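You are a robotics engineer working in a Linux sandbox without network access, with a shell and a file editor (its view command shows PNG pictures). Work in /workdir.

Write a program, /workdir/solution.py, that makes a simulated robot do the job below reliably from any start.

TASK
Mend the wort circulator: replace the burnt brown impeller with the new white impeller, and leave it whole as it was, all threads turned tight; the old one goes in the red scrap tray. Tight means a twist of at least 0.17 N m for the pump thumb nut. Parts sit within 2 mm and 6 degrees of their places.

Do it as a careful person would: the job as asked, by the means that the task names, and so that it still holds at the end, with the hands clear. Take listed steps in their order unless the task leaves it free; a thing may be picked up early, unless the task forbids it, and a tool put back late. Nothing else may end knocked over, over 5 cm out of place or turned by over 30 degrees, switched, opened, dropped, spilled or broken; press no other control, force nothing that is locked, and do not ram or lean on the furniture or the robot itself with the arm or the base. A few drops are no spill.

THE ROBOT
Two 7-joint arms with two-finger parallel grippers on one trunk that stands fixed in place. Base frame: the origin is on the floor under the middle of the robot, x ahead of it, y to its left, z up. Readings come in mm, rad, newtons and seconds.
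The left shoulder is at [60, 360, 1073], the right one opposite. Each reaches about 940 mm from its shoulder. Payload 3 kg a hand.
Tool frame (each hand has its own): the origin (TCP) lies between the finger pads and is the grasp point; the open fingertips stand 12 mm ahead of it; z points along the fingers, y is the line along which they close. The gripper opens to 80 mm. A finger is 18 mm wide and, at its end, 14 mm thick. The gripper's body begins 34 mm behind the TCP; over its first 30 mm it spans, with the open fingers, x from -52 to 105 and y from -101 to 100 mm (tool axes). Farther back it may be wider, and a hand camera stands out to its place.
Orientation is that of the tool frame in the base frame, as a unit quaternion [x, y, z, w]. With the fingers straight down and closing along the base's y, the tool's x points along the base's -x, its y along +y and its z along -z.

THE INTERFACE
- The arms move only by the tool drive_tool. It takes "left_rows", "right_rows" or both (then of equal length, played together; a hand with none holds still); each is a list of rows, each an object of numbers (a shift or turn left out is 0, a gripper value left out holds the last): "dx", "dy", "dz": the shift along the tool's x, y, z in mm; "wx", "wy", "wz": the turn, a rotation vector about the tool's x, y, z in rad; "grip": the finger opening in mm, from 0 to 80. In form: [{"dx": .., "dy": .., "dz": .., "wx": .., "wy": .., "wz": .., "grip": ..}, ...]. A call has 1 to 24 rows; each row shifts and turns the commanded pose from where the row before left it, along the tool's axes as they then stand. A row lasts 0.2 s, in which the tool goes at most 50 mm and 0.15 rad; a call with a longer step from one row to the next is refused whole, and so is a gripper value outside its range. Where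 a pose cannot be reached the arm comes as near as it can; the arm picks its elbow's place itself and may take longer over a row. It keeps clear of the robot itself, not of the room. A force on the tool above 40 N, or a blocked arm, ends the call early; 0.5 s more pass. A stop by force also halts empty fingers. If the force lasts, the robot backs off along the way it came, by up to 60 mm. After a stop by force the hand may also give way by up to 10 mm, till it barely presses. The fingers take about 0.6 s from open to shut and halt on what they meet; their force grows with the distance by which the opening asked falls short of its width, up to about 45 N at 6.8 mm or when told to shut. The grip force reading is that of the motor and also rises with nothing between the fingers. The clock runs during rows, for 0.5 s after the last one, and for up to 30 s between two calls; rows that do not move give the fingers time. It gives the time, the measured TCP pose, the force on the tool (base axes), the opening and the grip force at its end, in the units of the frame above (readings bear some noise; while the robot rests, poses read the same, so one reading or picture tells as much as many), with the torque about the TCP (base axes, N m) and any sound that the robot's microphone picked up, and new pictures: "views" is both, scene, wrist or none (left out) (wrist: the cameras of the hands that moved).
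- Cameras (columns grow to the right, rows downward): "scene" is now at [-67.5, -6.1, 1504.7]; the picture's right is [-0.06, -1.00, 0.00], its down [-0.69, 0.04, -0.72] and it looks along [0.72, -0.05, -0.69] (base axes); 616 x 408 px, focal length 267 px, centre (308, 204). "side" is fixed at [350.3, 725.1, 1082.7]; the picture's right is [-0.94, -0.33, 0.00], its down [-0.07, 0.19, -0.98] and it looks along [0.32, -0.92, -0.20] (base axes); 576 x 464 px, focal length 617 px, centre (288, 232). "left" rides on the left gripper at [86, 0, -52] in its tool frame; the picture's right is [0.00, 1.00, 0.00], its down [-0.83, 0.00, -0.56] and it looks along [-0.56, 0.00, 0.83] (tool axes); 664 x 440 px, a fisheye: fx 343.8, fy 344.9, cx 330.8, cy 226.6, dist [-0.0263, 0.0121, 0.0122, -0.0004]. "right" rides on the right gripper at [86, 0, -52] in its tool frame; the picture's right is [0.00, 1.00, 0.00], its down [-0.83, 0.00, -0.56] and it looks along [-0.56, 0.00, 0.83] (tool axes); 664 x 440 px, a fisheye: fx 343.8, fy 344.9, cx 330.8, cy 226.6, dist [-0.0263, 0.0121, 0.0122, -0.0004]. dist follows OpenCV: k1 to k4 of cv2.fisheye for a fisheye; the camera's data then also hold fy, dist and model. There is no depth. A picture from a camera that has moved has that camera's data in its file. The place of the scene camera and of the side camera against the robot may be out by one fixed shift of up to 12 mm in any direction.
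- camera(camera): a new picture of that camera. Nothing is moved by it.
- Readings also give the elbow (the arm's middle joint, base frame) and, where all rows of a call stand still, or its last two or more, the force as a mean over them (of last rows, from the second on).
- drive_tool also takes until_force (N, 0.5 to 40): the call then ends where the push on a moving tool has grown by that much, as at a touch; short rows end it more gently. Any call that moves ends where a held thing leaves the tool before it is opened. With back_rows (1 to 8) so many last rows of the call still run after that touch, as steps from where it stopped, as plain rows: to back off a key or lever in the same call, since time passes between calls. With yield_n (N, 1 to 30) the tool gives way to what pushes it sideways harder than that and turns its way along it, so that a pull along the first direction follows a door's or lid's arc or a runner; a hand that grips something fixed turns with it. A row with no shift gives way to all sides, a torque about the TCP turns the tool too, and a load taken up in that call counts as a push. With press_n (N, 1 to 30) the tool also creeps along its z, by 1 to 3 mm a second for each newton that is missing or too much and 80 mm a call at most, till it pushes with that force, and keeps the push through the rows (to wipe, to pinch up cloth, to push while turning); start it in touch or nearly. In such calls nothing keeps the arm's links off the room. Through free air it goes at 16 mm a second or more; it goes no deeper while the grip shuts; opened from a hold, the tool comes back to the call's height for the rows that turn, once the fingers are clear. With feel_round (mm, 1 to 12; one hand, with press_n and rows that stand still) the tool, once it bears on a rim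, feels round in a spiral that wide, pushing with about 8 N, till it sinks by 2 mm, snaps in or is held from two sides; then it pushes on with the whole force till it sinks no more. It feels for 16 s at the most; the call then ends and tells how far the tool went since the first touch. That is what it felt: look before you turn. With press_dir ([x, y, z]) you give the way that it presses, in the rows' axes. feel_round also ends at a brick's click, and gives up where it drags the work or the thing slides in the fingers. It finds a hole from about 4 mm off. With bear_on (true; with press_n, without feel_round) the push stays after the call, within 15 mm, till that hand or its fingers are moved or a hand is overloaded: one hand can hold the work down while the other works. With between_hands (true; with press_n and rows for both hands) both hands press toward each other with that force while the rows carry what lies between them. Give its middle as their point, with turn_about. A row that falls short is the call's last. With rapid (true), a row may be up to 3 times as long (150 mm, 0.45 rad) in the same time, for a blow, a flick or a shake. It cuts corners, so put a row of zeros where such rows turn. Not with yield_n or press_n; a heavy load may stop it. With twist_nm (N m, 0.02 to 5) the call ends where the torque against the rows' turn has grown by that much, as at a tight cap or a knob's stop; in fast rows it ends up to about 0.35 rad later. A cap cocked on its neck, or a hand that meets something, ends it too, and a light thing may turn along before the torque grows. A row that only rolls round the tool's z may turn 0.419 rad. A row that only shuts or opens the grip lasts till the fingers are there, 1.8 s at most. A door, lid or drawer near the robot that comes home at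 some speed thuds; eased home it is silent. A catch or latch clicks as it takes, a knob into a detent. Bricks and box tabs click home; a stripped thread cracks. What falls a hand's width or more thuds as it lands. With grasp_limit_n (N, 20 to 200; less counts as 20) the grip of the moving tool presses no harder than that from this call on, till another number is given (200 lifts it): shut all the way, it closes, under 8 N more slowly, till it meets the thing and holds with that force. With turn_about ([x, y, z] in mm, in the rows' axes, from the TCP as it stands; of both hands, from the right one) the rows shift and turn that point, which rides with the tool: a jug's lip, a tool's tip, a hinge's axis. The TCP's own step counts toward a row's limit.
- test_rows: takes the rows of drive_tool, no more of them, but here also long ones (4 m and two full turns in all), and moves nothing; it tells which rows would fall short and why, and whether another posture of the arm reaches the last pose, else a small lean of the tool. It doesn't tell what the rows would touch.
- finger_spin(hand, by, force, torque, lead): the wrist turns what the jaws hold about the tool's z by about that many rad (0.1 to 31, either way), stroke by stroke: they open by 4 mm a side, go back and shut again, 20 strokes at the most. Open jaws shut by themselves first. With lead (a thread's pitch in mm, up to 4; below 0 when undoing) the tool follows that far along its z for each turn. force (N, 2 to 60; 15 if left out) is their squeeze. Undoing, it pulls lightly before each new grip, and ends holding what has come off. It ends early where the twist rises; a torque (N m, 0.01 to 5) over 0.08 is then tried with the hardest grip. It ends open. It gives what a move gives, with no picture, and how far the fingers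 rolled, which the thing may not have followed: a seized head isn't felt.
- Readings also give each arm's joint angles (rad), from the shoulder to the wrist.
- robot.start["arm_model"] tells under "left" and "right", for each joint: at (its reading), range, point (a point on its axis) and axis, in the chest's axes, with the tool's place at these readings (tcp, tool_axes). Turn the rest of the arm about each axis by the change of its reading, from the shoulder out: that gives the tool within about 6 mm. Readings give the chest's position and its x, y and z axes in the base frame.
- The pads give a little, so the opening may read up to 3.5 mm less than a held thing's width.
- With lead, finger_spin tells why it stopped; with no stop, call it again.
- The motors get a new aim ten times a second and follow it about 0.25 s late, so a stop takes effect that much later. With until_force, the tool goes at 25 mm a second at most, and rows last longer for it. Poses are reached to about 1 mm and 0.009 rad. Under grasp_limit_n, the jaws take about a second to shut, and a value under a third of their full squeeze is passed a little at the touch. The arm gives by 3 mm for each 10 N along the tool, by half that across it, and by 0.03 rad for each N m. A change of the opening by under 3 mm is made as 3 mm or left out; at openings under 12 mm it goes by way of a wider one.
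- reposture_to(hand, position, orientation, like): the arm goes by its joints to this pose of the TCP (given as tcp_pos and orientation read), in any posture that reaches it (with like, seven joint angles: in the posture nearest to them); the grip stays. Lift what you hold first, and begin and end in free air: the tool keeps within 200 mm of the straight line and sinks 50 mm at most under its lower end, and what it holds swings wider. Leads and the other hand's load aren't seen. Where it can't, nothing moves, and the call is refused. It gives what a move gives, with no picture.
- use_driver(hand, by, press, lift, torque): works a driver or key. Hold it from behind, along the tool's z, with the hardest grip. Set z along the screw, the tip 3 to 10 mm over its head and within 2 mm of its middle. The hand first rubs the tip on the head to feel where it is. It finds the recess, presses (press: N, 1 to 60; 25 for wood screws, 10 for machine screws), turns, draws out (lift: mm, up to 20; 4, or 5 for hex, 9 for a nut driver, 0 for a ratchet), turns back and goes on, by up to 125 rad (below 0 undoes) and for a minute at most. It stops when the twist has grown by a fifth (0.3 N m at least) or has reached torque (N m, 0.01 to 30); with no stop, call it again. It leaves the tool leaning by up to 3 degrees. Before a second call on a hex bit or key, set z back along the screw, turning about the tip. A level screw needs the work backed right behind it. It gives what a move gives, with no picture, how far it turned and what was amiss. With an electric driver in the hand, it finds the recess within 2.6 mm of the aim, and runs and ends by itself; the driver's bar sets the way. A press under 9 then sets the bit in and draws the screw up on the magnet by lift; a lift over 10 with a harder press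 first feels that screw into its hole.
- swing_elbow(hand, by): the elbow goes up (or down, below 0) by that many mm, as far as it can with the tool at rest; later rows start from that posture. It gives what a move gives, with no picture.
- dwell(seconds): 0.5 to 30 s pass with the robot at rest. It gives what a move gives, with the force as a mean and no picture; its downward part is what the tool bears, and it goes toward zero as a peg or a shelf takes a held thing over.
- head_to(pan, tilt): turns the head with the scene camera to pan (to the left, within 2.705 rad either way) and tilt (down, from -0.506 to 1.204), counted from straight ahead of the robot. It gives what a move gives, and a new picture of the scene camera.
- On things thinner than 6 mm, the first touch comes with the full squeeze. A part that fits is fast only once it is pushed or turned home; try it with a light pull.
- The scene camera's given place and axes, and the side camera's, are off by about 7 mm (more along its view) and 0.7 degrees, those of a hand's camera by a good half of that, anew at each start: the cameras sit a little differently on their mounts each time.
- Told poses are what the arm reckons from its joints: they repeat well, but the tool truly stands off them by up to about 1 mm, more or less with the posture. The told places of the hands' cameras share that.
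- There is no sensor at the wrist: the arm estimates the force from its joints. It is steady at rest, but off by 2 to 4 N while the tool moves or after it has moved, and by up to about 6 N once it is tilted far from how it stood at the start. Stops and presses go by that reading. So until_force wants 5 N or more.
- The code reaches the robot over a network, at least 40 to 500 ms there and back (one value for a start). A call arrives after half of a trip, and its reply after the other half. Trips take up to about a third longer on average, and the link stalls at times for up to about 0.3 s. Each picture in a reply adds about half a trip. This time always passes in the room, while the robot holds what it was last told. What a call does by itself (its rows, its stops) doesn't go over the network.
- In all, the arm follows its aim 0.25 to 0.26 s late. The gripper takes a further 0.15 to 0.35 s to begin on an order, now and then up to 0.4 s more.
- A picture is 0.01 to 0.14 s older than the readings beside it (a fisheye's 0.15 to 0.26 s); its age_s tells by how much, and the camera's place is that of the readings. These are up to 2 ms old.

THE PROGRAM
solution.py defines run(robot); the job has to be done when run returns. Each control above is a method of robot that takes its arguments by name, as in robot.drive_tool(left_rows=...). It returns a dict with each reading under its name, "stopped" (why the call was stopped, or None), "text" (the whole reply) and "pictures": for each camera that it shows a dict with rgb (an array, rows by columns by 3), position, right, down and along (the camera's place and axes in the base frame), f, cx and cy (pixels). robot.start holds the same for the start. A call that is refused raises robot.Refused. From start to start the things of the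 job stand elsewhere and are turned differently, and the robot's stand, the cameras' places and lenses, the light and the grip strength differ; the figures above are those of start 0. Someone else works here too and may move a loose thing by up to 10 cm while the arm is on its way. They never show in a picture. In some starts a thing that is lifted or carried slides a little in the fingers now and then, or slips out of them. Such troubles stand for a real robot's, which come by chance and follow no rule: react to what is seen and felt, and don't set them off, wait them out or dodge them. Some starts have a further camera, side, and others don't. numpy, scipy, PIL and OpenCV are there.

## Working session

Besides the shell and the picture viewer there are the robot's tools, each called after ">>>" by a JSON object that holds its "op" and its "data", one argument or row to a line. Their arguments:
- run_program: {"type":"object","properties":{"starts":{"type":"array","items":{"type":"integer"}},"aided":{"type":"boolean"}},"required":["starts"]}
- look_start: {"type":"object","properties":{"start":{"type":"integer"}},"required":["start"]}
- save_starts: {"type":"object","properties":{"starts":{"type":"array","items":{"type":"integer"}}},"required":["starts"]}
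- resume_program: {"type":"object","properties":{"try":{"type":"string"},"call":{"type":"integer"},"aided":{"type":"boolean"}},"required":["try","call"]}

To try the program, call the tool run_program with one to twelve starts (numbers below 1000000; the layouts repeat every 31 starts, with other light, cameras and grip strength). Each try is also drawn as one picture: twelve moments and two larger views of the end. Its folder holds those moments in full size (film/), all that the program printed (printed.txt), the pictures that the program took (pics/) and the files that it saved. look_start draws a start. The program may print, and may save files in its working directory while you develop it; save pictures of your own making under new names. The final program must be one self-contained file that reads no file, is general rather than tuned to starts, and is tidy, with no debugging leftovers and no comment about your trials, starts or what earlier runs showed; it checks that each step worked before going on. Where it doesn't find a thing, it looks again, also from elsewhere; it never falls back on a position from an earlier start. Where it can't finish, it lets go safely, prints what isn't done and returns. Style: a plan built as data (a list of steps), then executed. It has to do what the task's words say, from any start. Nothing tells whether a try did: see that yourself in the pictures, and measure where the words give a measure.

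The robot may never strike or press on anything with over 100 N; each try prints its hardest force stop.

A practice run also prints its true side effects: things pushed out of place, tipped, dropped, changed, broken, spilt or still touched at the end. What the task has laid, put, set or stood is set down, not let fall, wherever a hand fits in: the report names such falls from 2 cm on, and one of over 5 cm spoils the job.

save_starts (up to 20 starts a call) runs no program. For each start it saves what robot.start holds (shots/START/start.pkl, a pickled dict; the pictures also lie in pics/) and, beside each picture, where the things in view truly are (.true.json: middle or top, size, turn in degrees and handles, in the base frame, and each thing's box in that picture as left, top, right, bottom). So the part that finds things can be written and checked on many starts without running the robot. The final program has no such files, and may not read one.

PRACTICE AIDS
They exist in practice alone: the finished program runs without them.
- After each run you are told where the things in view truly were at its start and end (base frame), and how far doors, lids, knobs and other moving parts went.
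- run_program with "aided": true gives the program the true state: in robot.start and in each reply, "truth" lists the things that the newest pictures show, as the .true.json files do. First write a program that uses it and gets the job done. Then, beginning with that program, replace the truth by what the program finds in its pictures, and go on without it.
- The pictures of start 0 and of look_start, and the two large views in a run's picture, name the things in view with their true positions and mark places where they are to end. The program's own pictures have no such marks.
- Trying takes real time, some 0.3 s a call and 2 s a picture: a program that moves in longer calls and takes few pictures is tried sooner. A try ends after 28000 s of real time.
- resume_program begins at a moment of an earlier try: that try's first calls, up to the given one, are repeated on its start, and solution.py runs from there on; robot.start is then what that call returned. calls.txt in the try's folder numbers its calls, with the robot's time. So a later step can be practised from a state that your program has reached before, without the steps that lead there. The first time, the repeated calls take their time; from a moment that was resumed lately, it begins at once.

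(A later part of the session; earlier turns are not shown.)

View /workdir/dev/m_scene.png

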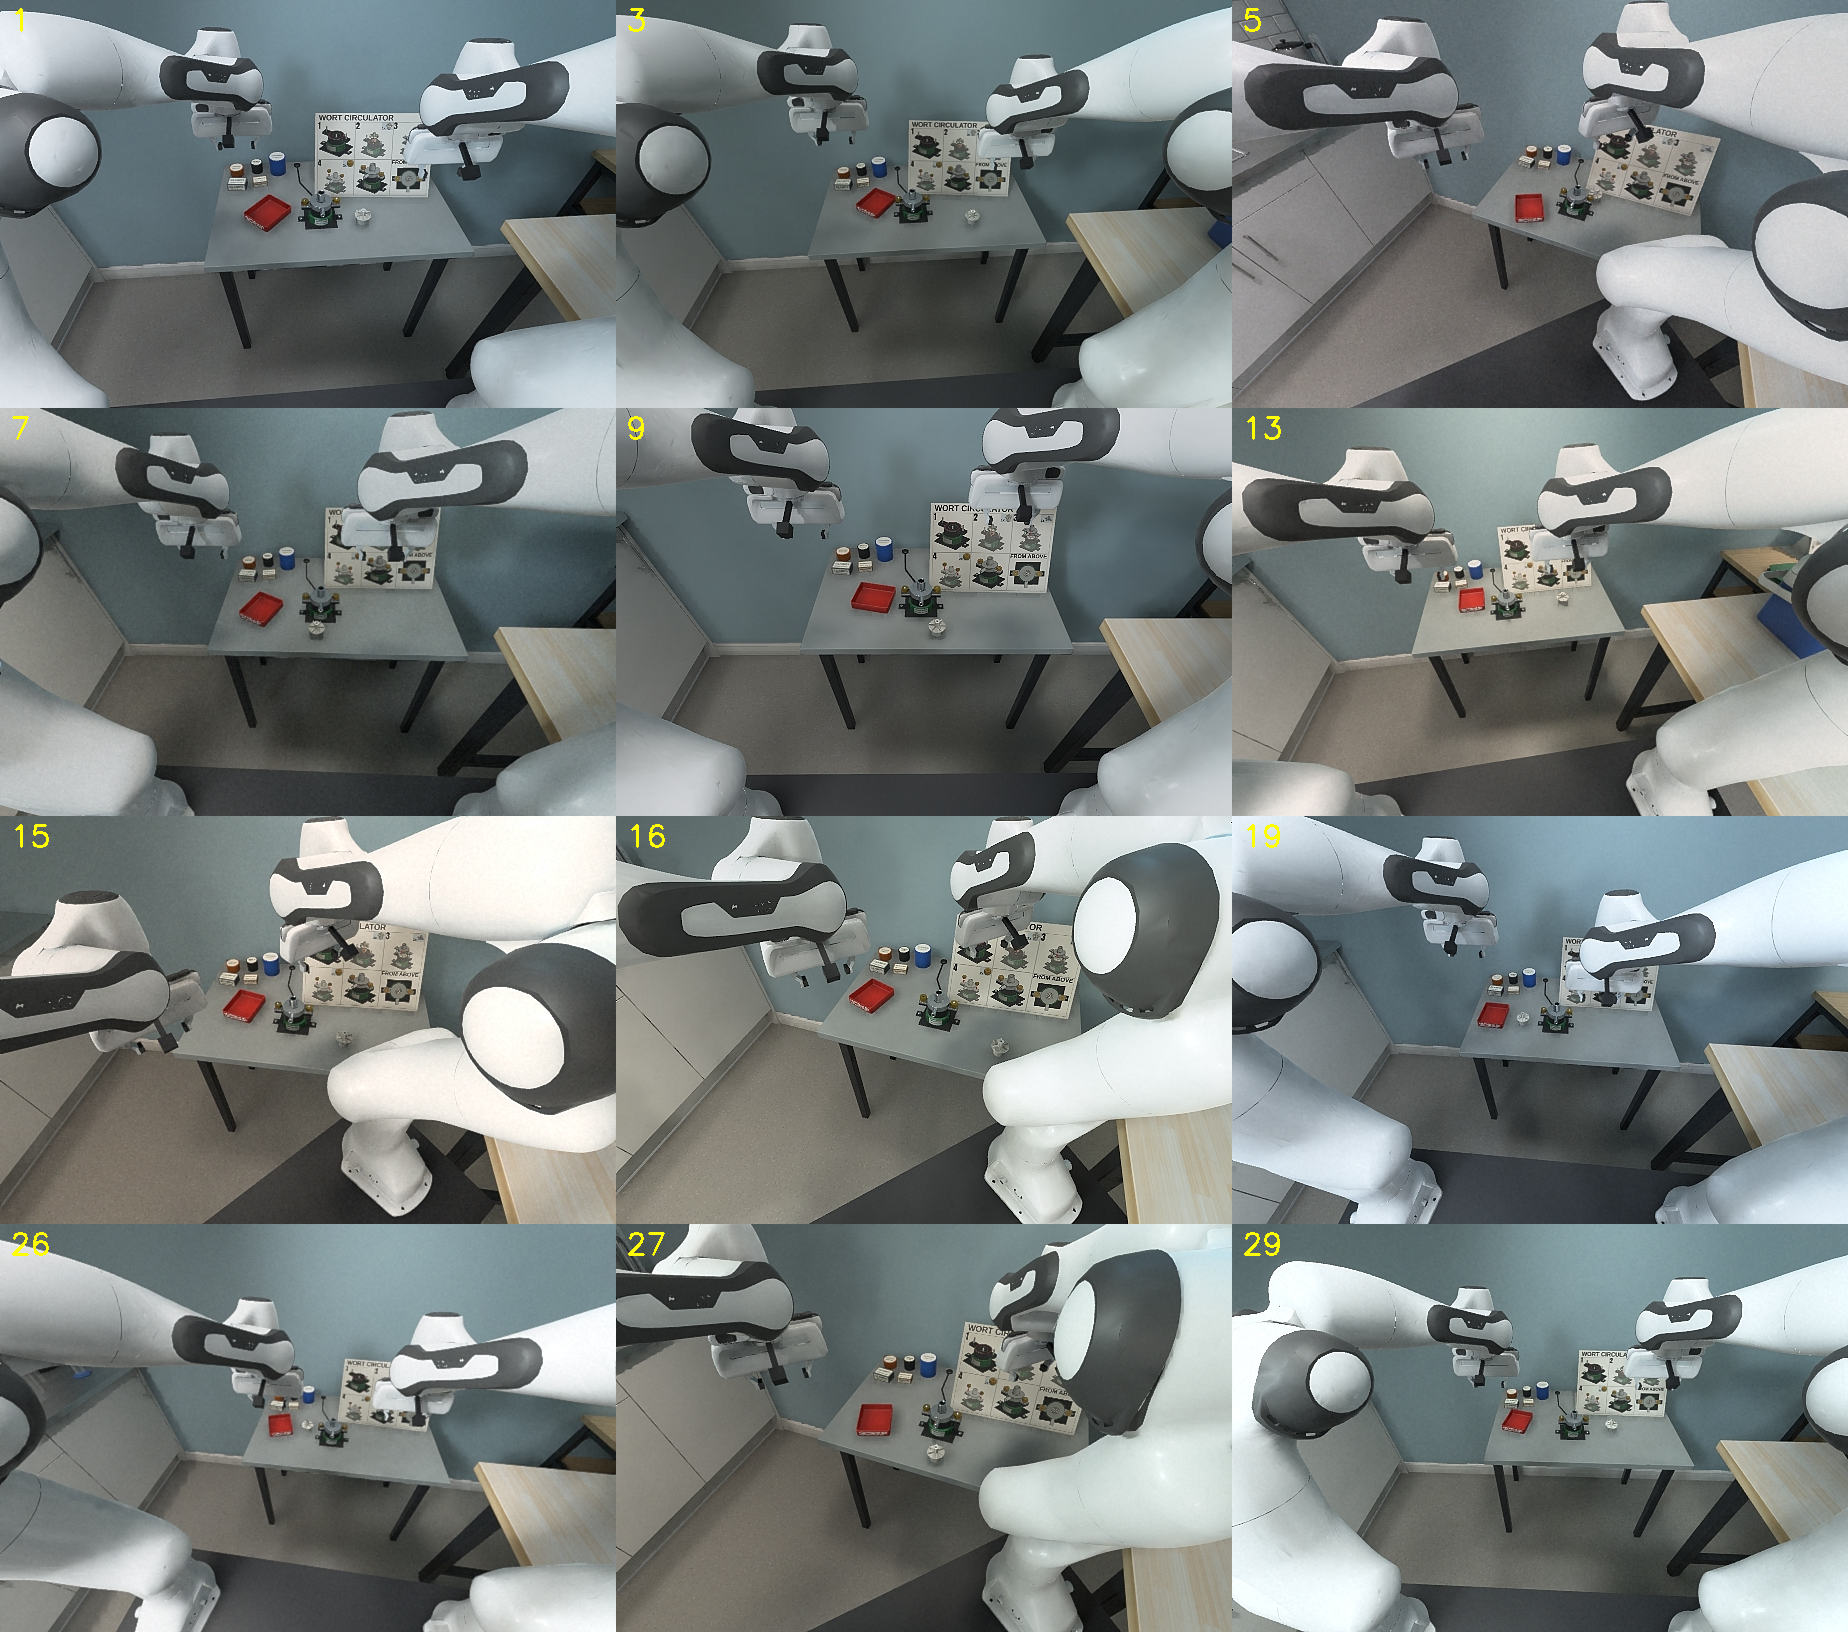

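View /workdir/dev/m_right.png

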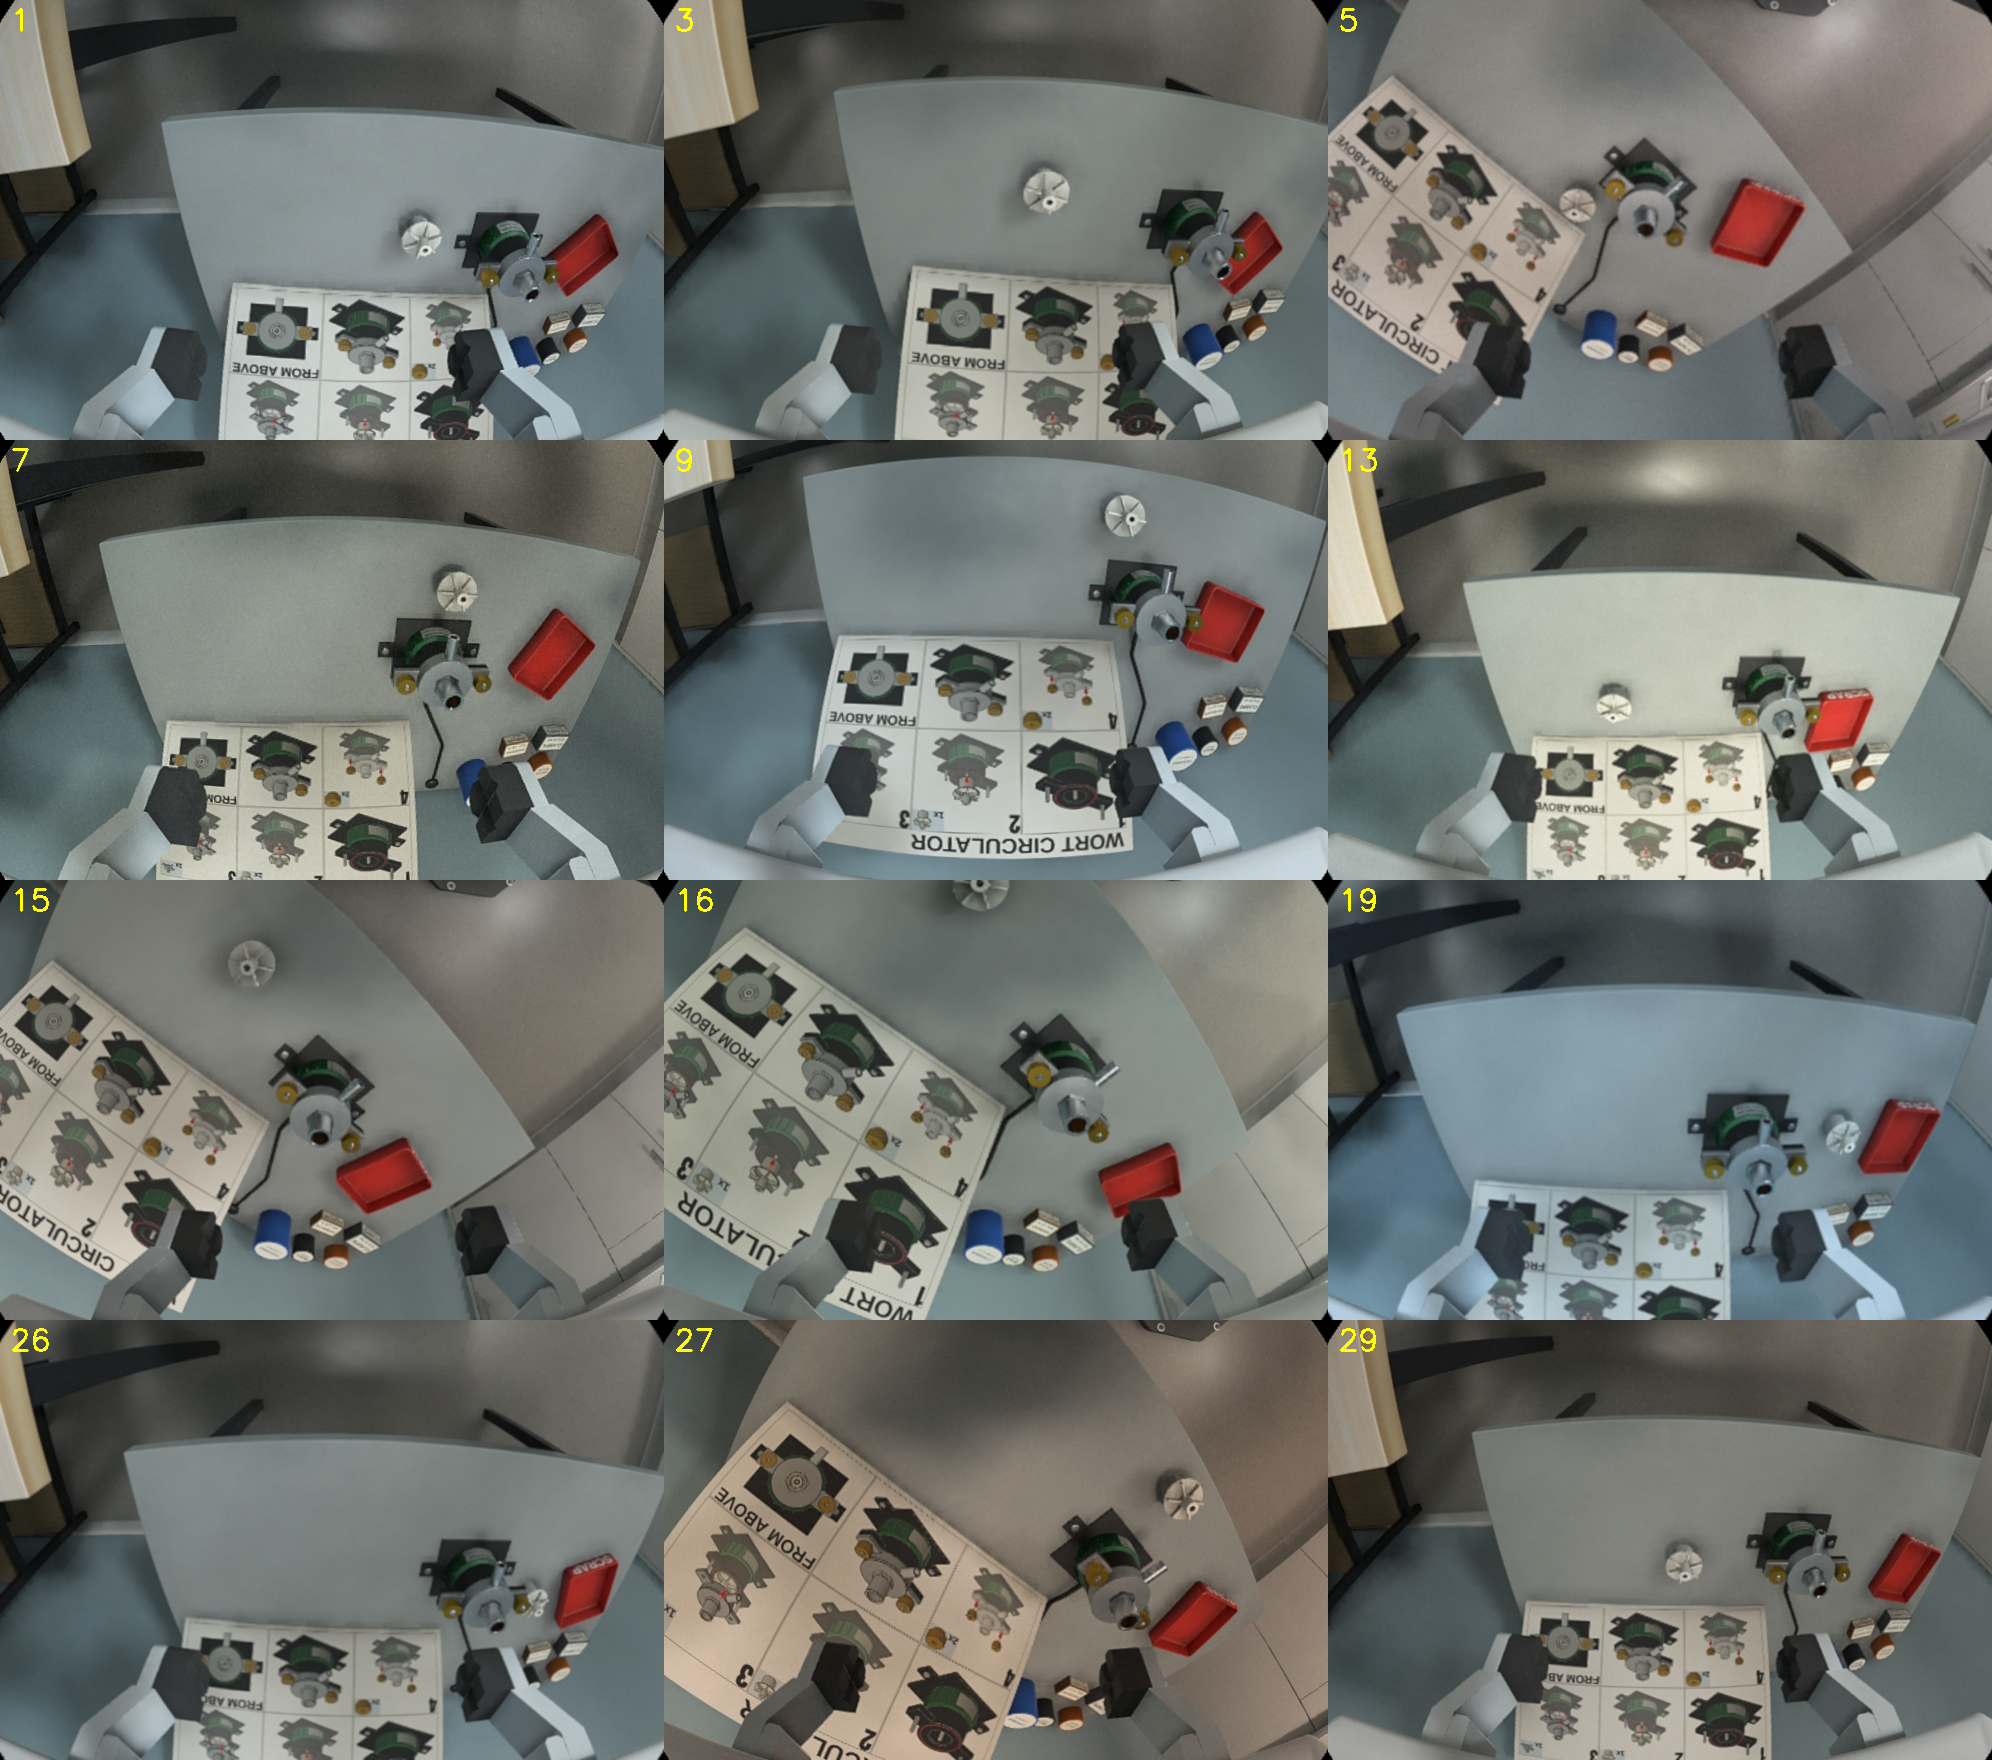

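```bash
cd /workdir; cat > dev/xlib.py <<'E'
import numpy as np, cv2, pickle, math, json
from scipy.spatial.transform import Rotation as Rot
np.set_printoptions(precision=2, suppress=True, linewidth=160)
def down(yaw=0.0):
    return Rot.from_euler('z', yaw).as_matrix() @ np.diag([-1., 1, -1])
class X:
    def __init__(s, robot):
        s.r = robot; s.last = robot.start; s.n = 0; s.log = []
    def pose(s, h):
        return np.array(s.last[h+'_tcp_pos'], float), Rot.from_quat(s.last[h+'_orientation']).as_matrix()
    def call(s, name, show=True, **k):
        r = getattr(s.r, name)(**k)
        if 'left_tcp_pos' in r or 'right_tcp_pos' in r:
            s.last = {**s.last, **r}
        if show: print('>>', name, {a: b for a, b in k.items() if 'rows' not in a}, '\n', r['text'])
        return r
    def brief(s, h, tag=''):
        r = s.last; p, R = s.pose(h)
        e = Rot.from_matrix(R @ down().T).as_euler('xyz', degrees=True)
        print(tag, 't=%.1f' % r['clock'], h, p, e, 'F', r[h+'_contact_force'], 'T', r[h+'_ft_torque'], 'open', r[h+'_opening'], r[h+'_finger_force'], 'j7', r[h+'_joint angles'][6], 'stop', r['stopped'])
    def rows(s, h, p1, R1=None, step=40., turn=0.13, grip=None, n=None):
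        p, R = s.pose(h)
        R1 = R if R1 is None else R1
        p1 = np.array(p1, float)
        w = Rot.from_matrix(R.T @ R1).as_rotvec()
        n = n or max(1, int(np.ceil(max(np.linalg.norm(p1-p)/step, np.linalg.norm(w)/turn))))
        out = []
        for i in range(n):
            Ri = R @ Rot.from_rotvec(w*i/n).as_matrix()
            d = Ri.T @ (p1-p)/n
            row = dict(zip(('dx','dy','dz','wx','wy','wz'), map(float, (*d, *(w/n)))))
            if grip is not None: row['grip'] = grip
            out.append(row)
        return out
    def go(s, h, p1, R1=None, step=40., turn=0.13, grip=None, n=None, tag='go', show=False, **k):
        rows = s.rows(h, p1, R1, step, turn, grip, n)
        while rows:
            r = s.call('drive_tool', show=show, **{h+'_rows': rows[:24]}, **k)
            rows = rows[24:]
            if r['stopped']: break
        s.brief(h, tag)
        return r
    def do(s, h, rows, tag='do', show=False, **k):
        r = s.call('drive_tool', show=show, **{h+'_rows': rows}, **k)
        s.brief(h, tag)
        return r
    def snap(s, cam, tag=''):
        r = s.r.camera(camera=cam)
        pic = r['pictures'][cam]
        rec = dict(pic=pic, tag=tag, cam=cam, truth=r.get('truth'), **{k: v for k, v in s.last.items() if k.startswith(('left', 'right'))})
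        pickle.dump(rec, open('snap_%03d_%s.pkl' % (s.n, tag), 'wb')); s.n += 1
        return r
    def truth(s, r, name):
        return [t for t in r['truth'] if t['name'] == name and 'centre' in t]
E
cat > dev/e1.py <<'E'
def run(robot):
    x = X(robot); h = 'right'
    print(robot.start['truth'])
    c = np.array([695., 0, 0])
    x.go('left', [400, 420, 1130], down(), show=True)
    x.go(h, c+[0,0,1000], down())
    r = x.snap(h, 'a'); print(r.keys(), r['text'], r['truth'])
    x.go(h, c+[0,0,900], down()); x.go(h, c+[0,0,900], down())
    x.snap(h, 'b')
    for yaw in (0.7, 1.4, -0.7, -1.4):
        x.go(h, c+[0,0,900], down(yaw)); x.snap(h, 'y')
    x.go(h, c+[0,-52,890], down(np.pi/2)); x.snap(h, 'n')
    x.go(h, c+[0,-52,890], down(np.pi/2), grip=36); x.do(h,[{}]*3); x.snap(h, 'n')
    x.go(h, c+[0,-52,850], down(np.pi/2)); x.snap(h, 'n'); x.snap('side','n')
    x.go(h, c+[0,-52,833], down(np.pi/2), until_force=8, show=True); x.snap(h, 'n'); x.snap('side','n')
    x.go(h, c+[0,-52,900], down(np.pi/2))
    x.go(h, c+[0,-52,900], down(0), grip=80)
    x.go(h, [676,-152,840], down(0)); x.snap(h, 'i')
    x.go(h, [676,-152,840], down(0), grip=0); x.do(h,[{}]*5); x.snap(h, 'i')
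E
cat dev/xlib.py dev/e1.py > solution.py
```

```text
(no output)
```

>>> {"op": "run_program", "data": {
  "starts": [0],
  "aided": true
}}

```text
start 0: the program ran to its end; ended at 37 s after 32 calls; force stops 0; side effects: none; picture: runs/003_start0/film.png
truly, at the start (base frame, mm): white impeller middle [676.0, -152.0, 773.0], turned 129.0 degrees; steel pump head middle [681.0, 0.0, 837.0], turned -90.0 degrees; pump thumb nut middle [695.0, 52.0, 825.0], turned -90.0 degrees; pump thumb nut middle [695.0, -52.0, 825.0], turned -90.0 degrees; red scrap tray top [658.0, 152.0, 749.0], turned -3.0 degrees; red scrap tray middle [658.0, 152.0, 760.0], turned -3.0 degrees
truly, at the end (base frame, mm): white impeller middle [676.0, -152.0, 773.0], turned 129.0 degrees; steel pump head middle [681.0, 0.0, 837.0], turned -90.0 degrees; pump thumb nut middle [695.0, 52.0, 825.0], turned -90.0 degrees; pump thumb nut middle [695.0, -52.0, 825.0], turned -90.0 degrees; red scrap tray top [658.0, 152.0, 749.0], turned -3.0 degrees; leaflet middle [893.0, -235.0, 878.0], turned -93.0 degrees; red scrap tray middle [658.0, 152.0, 760.0], turned -3.0 degrees; cleaning powder tub middle [980.0, 145.0, 782.0], turned -90.0 degrees; washer carton middle [905.0, 215.0, 756.0], turned -82.0 degrees
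j7 -0.716 stop None
go t=14.8 right [694.9   1.5 900.2] [ -0.15   0.07 -40.5 ] F [-2.6, -1.6, -1.7] T [0.21, -0.47, 0.15] open 80.0 0.0 j7 1.239 stop None
go t=16.9 right [694.8  -0.5 899.6] [ -0.15   0.18 -80.35] F [-0.7, -1.6, -1.5] T [0.32, -0.21, 0.16] open 80.0 0.0 j7 1.876 stop None
go t=22.2 right [694.9 -51.7 890.8] [-0.32  0.33 90.65] F [-1.0, -1.7, -2.6] T [0.35, -0.24, 0.04] open 80.0 0.0 j7 -0.927 stop None
go t=23.7 right [695.6 -52.6 889.9] [ 0.16 -0.16 89.68] F [-0.8, -1.4, -0.3] T [0.24, -0.23, 0.16] open 35.5 0.0 j7 -0.92 stop None
do t=24.9 right [695.6 -52.6 890. ] [ 0.16 -0.16 89.68] F [-0.8, -1.4, -0.4] T [0.24, -0.23, 0.16] open 35.5 0.1 j7 -0.92 stop None
go t=26.1 right [695.4 -51.7 850.2] [-0.24 -0.08 90.16] F [-1.3, -1.1, -1.1] T [0.13, -0.29, 0.06] open 35.5 0.0 j7 -0.909 stop None
>> drive_tool {'until_force': 8} 
 clock: 27.7
left_tcp_pos: [401.0, 419.6, 1130.0]
left_orientation: [0.0, 1.0, 0.0, 0.0]
left_contact_force: [-0.8, -0.7, 1.4]
left_ft_torque: [0.03, 0.09, -0.03]
left_opening: 80.0
left_finger_force: 0.1
left_joint angles: [-0.023, -0.681, -0.124, 2.545, -0.082, 1.276, -0.096]
left_elbow: [-75.0, 367.0, 1369.9]
right_tcp_pos: [694.4, -52.0, 832.4]
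right_orientation: [-0.706, 0.708, 0.0, -0.003]
right_contact_force: [-1.1, -0.7, -0.5]
right_ft_torque: [0.09, -0.09, 0.05]
right_opening: 35.5
right_finger_force: 0.0
right_joint angles: [0.124, 0.829, 0.405, 1.527, -0.391, 0.871, -0.901]
right_elbow: [337.8, -293.1, 1230.0]
right joints allow a turn about the tool's z of: [3.491, -2.967]
chest position: [-0.1, 0.0, 1073.1]
chest axes: [[1.0, 0.0001, 0.0001], [-0.0001, 1.0, 0.0001], [-0.0001, -0.0001, 1.0]]
head pan, tilt: [-0.063, 0.766]
go t=27.7 right [694.4 -52.  832.4] [ 0.24  0.24 89.84] F [-1.1, -0.7, -0.5] T [0.09, -0.09, 0.05] open 35.5 0.0 j7 -0.901 stop None
go t=29.0 right [695.2 -52.1 900.3] [ 0.16  0.16 89.84] F [-0.9, -1.6, -1.9] T [0.32, -0.18, 0.01] open 35.5 0.0 j7 -0.925 stop None
go t=32.2 right [694.7 -51.5 900.4] [ 0.34 -0.34 -0.  ] F [0.2, -1.8, -1.8] T [0.3, -0.18, 0.11] open 79.5 0.2 j7 0.518 stop None
go t=33.4 right [ 676.8 -152.2  839.9] [0.23 0.11 0.34] F [-1.4, -1.8, -0.6] T [0.31, -0.16, -0.05] open 79.5 0.1 j7 0.403 stop None
go t=34.9 right [ 675.5 -152.7  839.8] [-0.12  0.23 -0.34] F [-1.9, -1.4, -1.5] T [0.26, -0.27, 0.07] open 0.0 34.3 j7 0.417 stop None
do t=36.5 right [ 675.5 -152.6  840.1] [-0.12  0.23 -0.34] F [-1.8, -1.2, -1.4] T [0.24, -0.27, 0.07] open 0.0 35.0 j7 0.417 stop None
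```

```bash
cd /workdir; ls runs/003_start0 runs/003_start0/pics | head -70; head -c 5000 runs/003_start0/printed.txt | cut -c1-600; cat runs/003_start0/calls.txt | head -10 | cut -c1-300
cat > dev/v.py <<'E'
import pickle,cv2,numpy as np,sys,glob
# usage: v.py out scale crop(x0,y0,x1,y1|-) cols files...
out,sc,crop,cols=sys.argv[1],float(sys.argv[2]),sys.argv[3],int(sys.argv[4])
ims=[]
for f in sys.argv[5:]:
    a=pickle.load(open(f,'rb'))['pic']['rgb'][:,:,::-1] if f.endswith('pkl') else cv2.imread(f)
    if crop!='-':
        x0,y0,x1,y1=map(int,crop.split(',')); a=a[y0:y1,x0:x1]
    a=cv2.resize(np.ascontiguousarray(a),None,fx=sc,fy=sc,interpolation=cv2.INTER_CUBIC if sc>=1 else cv2.INTER_AREA)
    cv2.putText(a,f.split('/')[-1][:-4],(5,15),0,.5,(0,255,255),1)
    ims.append(a)
H=max(i.shape[0] for i in ims);W=max(i.shape[1] for i in ims)
ims=[cv2.copyMakeBorder(i,0,H-i.shape[0],0,W-i.shape[1],0) for i in ims]
while len(ims)%cols: ims.append(ims[0]*0)
cv2.imwrite(out,np.vstack([np.hstack(ims[i:i+cols]) for i in range(0,len(ims),cols)]))
E
python3 dev/v.py dev/a.png 1 - 3 runs/003_start0/snap_00[1-9]*.pkl  runs/003_start0/snap_01[0-3]*.pkl
```

```text
runs/003_start0:
calls.txt
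film
film.png
pics
printed.txt
snap_000_a.pkl
snap_001_b.pkl
snap_002_y.pkl
snap_003_y.pkl
snap_004_y.pkl
snap_005_y.pkl
snap_006_n.pkl
snap_007_n.pkl
snap_008_n.pkl
snap_009_n.pkl
snap_010_n.pkl
snap_011_n.pkl
snap_012_i.pkl
snap_013_i.pkl
solution.py

runs/003_start0/pics:
000_left.json
000_left.png
000_right.json
000_right.png
000_scene.json
000_scene.png
000_side.json
000_side.png
003_right.json
003_right.png
007_right.json
007_right.png
009_right.json
009_right.png
011_right.json
011_right.png
014_right.json
014_right.png
016_right.json
016_right.png
019_right.json
019_right.png
022_right.json
022_right.png
024_right.json
024_right.png
025_side.json
025_side.png
028_right.json
028_right.png
029_side.json
029_side.png
034_right.json
034_right.png
037_right.json
037_right.png
[{'name': 'white impeller', 'centre': [676.0, -152.0, 773.0], 'size': [53.0, 50.0, 56.0], 'yaw': 129.0, 'tilt': 0, 'foot_top_z': [745.0, 801.0]}, {'name': 'steel pump head', 'centre': [681.0, 0.0, 837.0], 'size': [130.0, 100.0, 52.0], 'yaw': -90.0, 'tilt': 0, 'foot_top_z': [811.0, 863.0]}, {'name': 'pump thumb nut', 'centre': [695.0, 52.0, 825.0], 'size': [24.0, 24.0, 16.0], 'yaw': -90.0, 'tilt': 0, 'foot_top_z': [817.0, 833.0]}, {'name': 'pump thumb nut', 'centre': [695.0, -52.0, 825.0], 'size': [24.0, 24.0, 16.0], 'yaw': -90.0, 'tilt': 0, 'foot_top_z': [817.0, 833.0]}, {'name': 'red scrap tr
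>> drive_tool {} 
 clock: 2.4
left_tcp_pos: [400.3, 420.4, 1129.8]
left_orientation: [0.0, 1.0, 0.0, 0.0]
left_contact_force: [-0.1, -0.6, 0.2]
left_ft_torque: [0.06, -0.03, -0.06]
left_opening: 80.0
left_finger_force: 0.0
left_joint angles: [-0.023, -0.682, -0.126, 2.546, -0.084, 1.276, -0.098]
left_elbow: [-76.0, 367.1, 1370.2]
right_tcp_pos: [482.1, -190.9, 1043.9]
right_orientation: [0.0, 1.0, -0.001, 0.0]
right_contact_force: [0.3, -1.7, -1.3]
right_ft_torque: [0.39, -0.13, 0.12]
right_opening: 80.0
right_finger_force: 0.2
right_joint angles: [0.225, -0.248, 0.152, 2.416, 0.042, 0.972, 0.349]
right_elbow: [58.2, -348.1, 1399.0]
left joints allow a turn about the tool's z of: [4.538, -3.316]
chest position: [0.0, 0.1, 1073.1]
chest axes: [[1.0, 0.0, 0.0], [0.0, 1.0, 0.0], [0.0, 0.0, 1.0]]
head pan, tilt: [-0.063, 0.766]
go t=2.4 left [ 400.3  420.4 1129.8] [0. 0. 0.] F [-0.1, -0.6, 0.2] T [0.06, -0.03, -0.06] open 80.0 0.0 j7 -0.098 stop None
go t=4.6 right [ 694.8   -0.1 1000.4] [-0.11  0.11 -0.11] F [-1.4, -2.5, -1.3] T [0.34, -0.24, 0.09] open 80.0 0.1 j7 0.583 stop None
dict_keys(['stopped', 'text', 'taken', 'truth', 'pictures']) taken [{'name': 'white impeller', 'centre': [676.0, -152.0, 773.0], 'size': [53.0, 50.0, 56.0], 'yaw': 129.0, 'tilt': 0, 'foot_top_z': [745.0, 801.0]}, {'name': 'steel pump head', 'centre': [681.0, 0.0, 837.0], 'size': [130.0, 100.0, 52.0], 'yaw': -90.0, 'tilt': 0, 'foot_top_z': [811.0, 863.0]}, {'name': 'pump thumb nut', 'centre': [695.0, 52.0, 825.0], 'size': [24.0, 24.0, 16.0], 'yaw': -90.0, 'tilt': 0, 'foot_top_z': [817.0, 833.0]}, {'name': 'pump thumb nut', 'centre': [695.0, -52.0, 825.0], 'size': [24.0, 24.0, 16.0], 'yaw': -90.
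go t=5.9 right [695.9   1.  899.7] [ 0.   -0.11 -0.11] F [-0.2, -1.7, -1.7] T [0.41, -0.08, 0.11] open 80.0 0.2 j7 0.593 stop None
go t=6.7 right [694.5  -0.9 898.9] [0. 0. 0.] F [-0.7, -1.8, -1.9] T [0.34, 0.02, 0.08] open 80.0 0.0 j7 0.593 stop None
go t=8.7 right [695.   -0.2 901.2] [-0.15 -0.07 40.39] F [-2.0, -1.7, -1.0] T [0.26, -0.27, 0.06] open 80.0 0.0 j7 -0.059 stop None
go t=10.6 right [695.2  -1.  899.4] [ 0.03 -0.32 80.51] F [1.0, -0.9, 0.2] T [0.25, 0.03, 0.02] open 80.0 0.0 j7 -0.716 stop None
go t=14.8 right [694.9   1.5 900.2] [ -0.15   0.07 -40.5 ] F [-2.6, -1.6, -1.7] T [0.21, -0.47, 0.15] open 80.0 0.0 j7 1.239 stop None
go t=16.9 right [694.8  -0.5 899.6] [ -0.15   0.18 -80.35] F [-0.7, -1.6, -1.5] T [0.32, -0.21, 0.16] open 80.0 0.0 j7 1.876 stop None
go t=22.2 right [694.9 -51.7 890.8] [-0.32  0.33 90.65] F [-1.0, -1.7, -2.6] T [0.35, -0.24, 0.04] open 80.0 0.0 j7 -0.927 stop None
go t=23.7 right [695.6 -52.6 889.9] [ 0.16 -0.16 89.68] F [-0.8, -1.4, -0.3] T [0.24, -0.23, 0.16] open 35.5 0.0 j7 -0.92 stop None
do t=24.9 right [695.6 -52.6 890. ] [ 0.16 -0.16 89.68] F [-0.8, -1.4, -0.4] T [0.24, -0.23, 0.16] open 35.5 0.1 j7 -0.92 stop None
go t=26.1 right [695.4 -51.7 850.2] [-0.24 -0.08 90.16] F [-1.3, -1.1, -1.1] T [0.13, -0.29, 0.06] open 35.5 0.0 j7 -0.909 stop None
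>> drive_tool {'until_force'
1 2.4 s drive_tool
2 4.6 s drive_tool
3 4.7 s camera
4 5.9 s drive_tool
5 6.7 s drive_tool
6 6.8 s camera
7 8.7 s drive_tool
8 8.8 s camera
9 10.6 s drive_tool
10 10.7 s camera
```

View /workdir/dev/a.png

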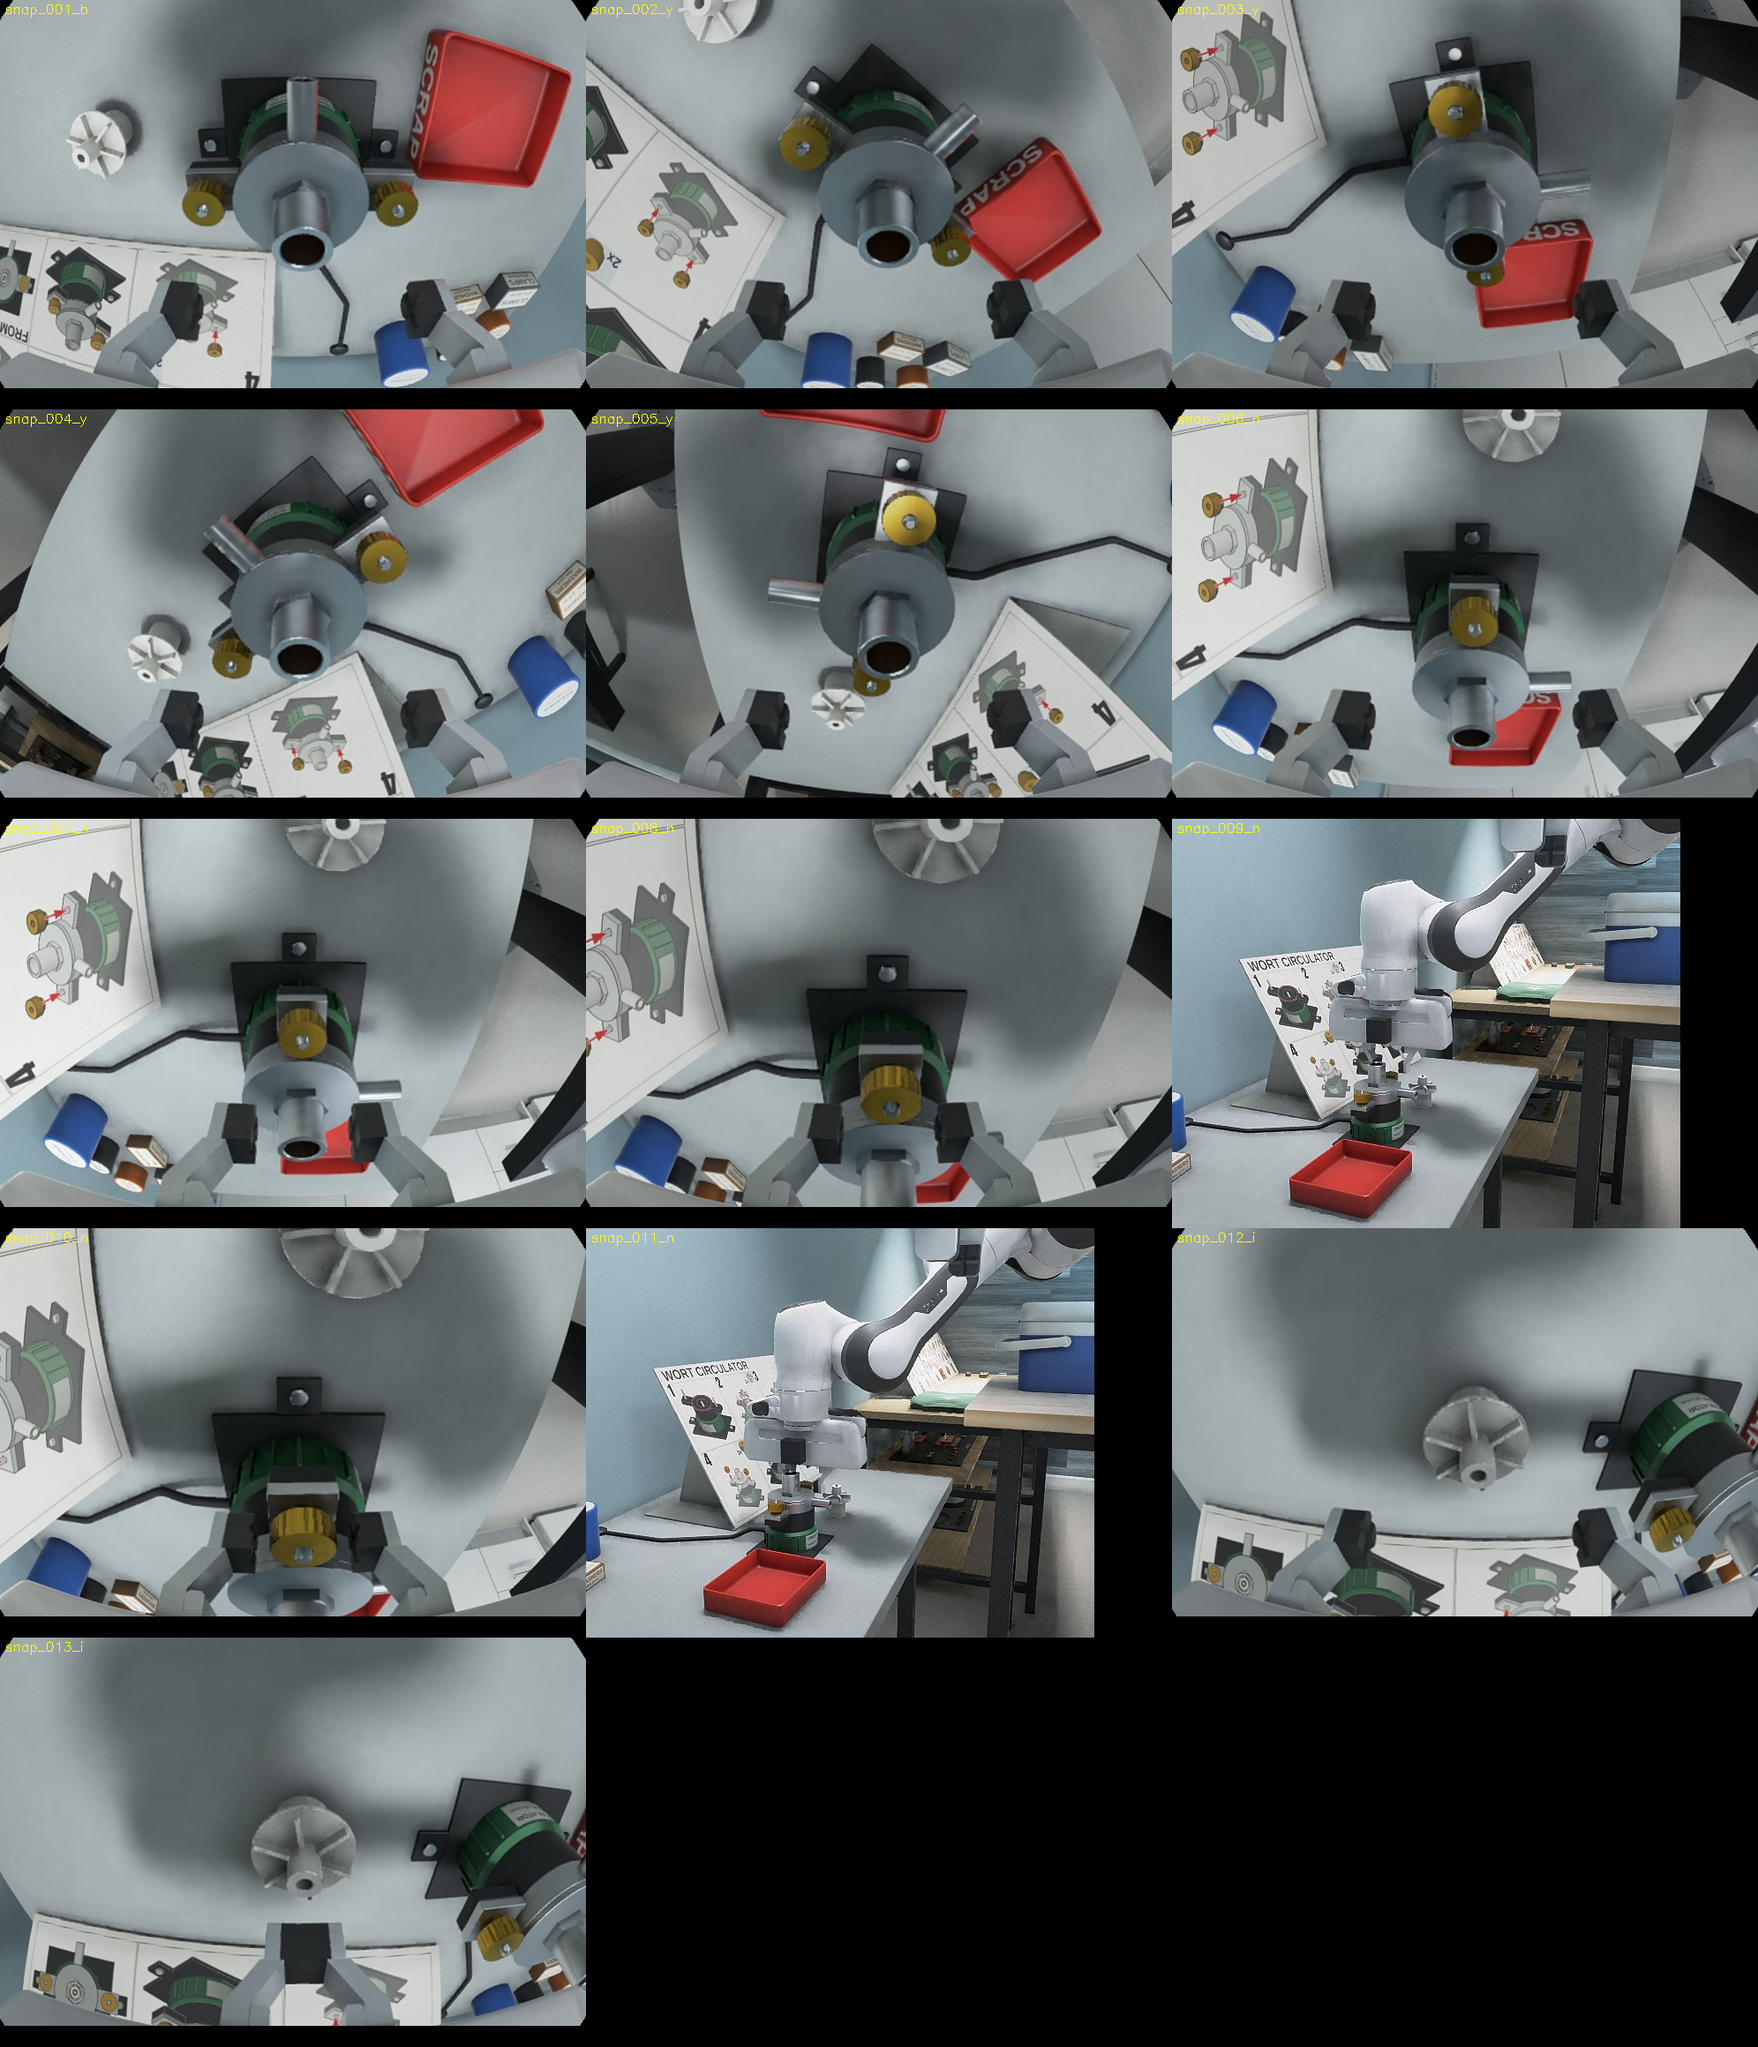

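```bash
cd /workdir; cat > dev/e2.py <<'E'
def run(robot):
    x = X(robot); h = 'right'
    c = np.array([695., 0, 0])
    x.go('left', [400, 420, 1130], down())
    x.go(h, c+[0,-52,890], down(np.pi/2), grip=36)
    for i in range(3): x.do(h,[{}],'zero')
    for i in range(8): x.do(h,[{'dx':0.3}],'dx+.3')
    for i in range(8): x.do(h,[{'dx':-0.3}],'dx-.3')
    for i in range(6): x.do(h,[{'dy':0.5}],'dy+.5')
    for i in range(6): x.do(h,[{'dy':-0.5}],'dy-.5')
    for i in range(4):
        x.do(h,[{'dz':10}],'dz+10'); x.do(h,[{'dz':-10}],'dz-10')
    for i in range(3):
        x.do(h,[{'dz':2}]*5+[{}]*3,'dz+10s'); x.do(h,[{'dz':-2}]*5+[{}]*3,'dz-10s')
    x.go(h, c+[0,-52,850], down(np.pi/2))
    x.go(h, c+[0,-52,833], down(np.pi/2), until_force=8)
    x.call('finger_spin', hand=h, by=-3.0, force=30, lead=-1.0, torque=1.0); x.brief(h); x.snap(h,'s'); x.snap('side','s')
E
cat dev/xlib.py dev/e2.py > solution.py
```

```text
(no output)
```

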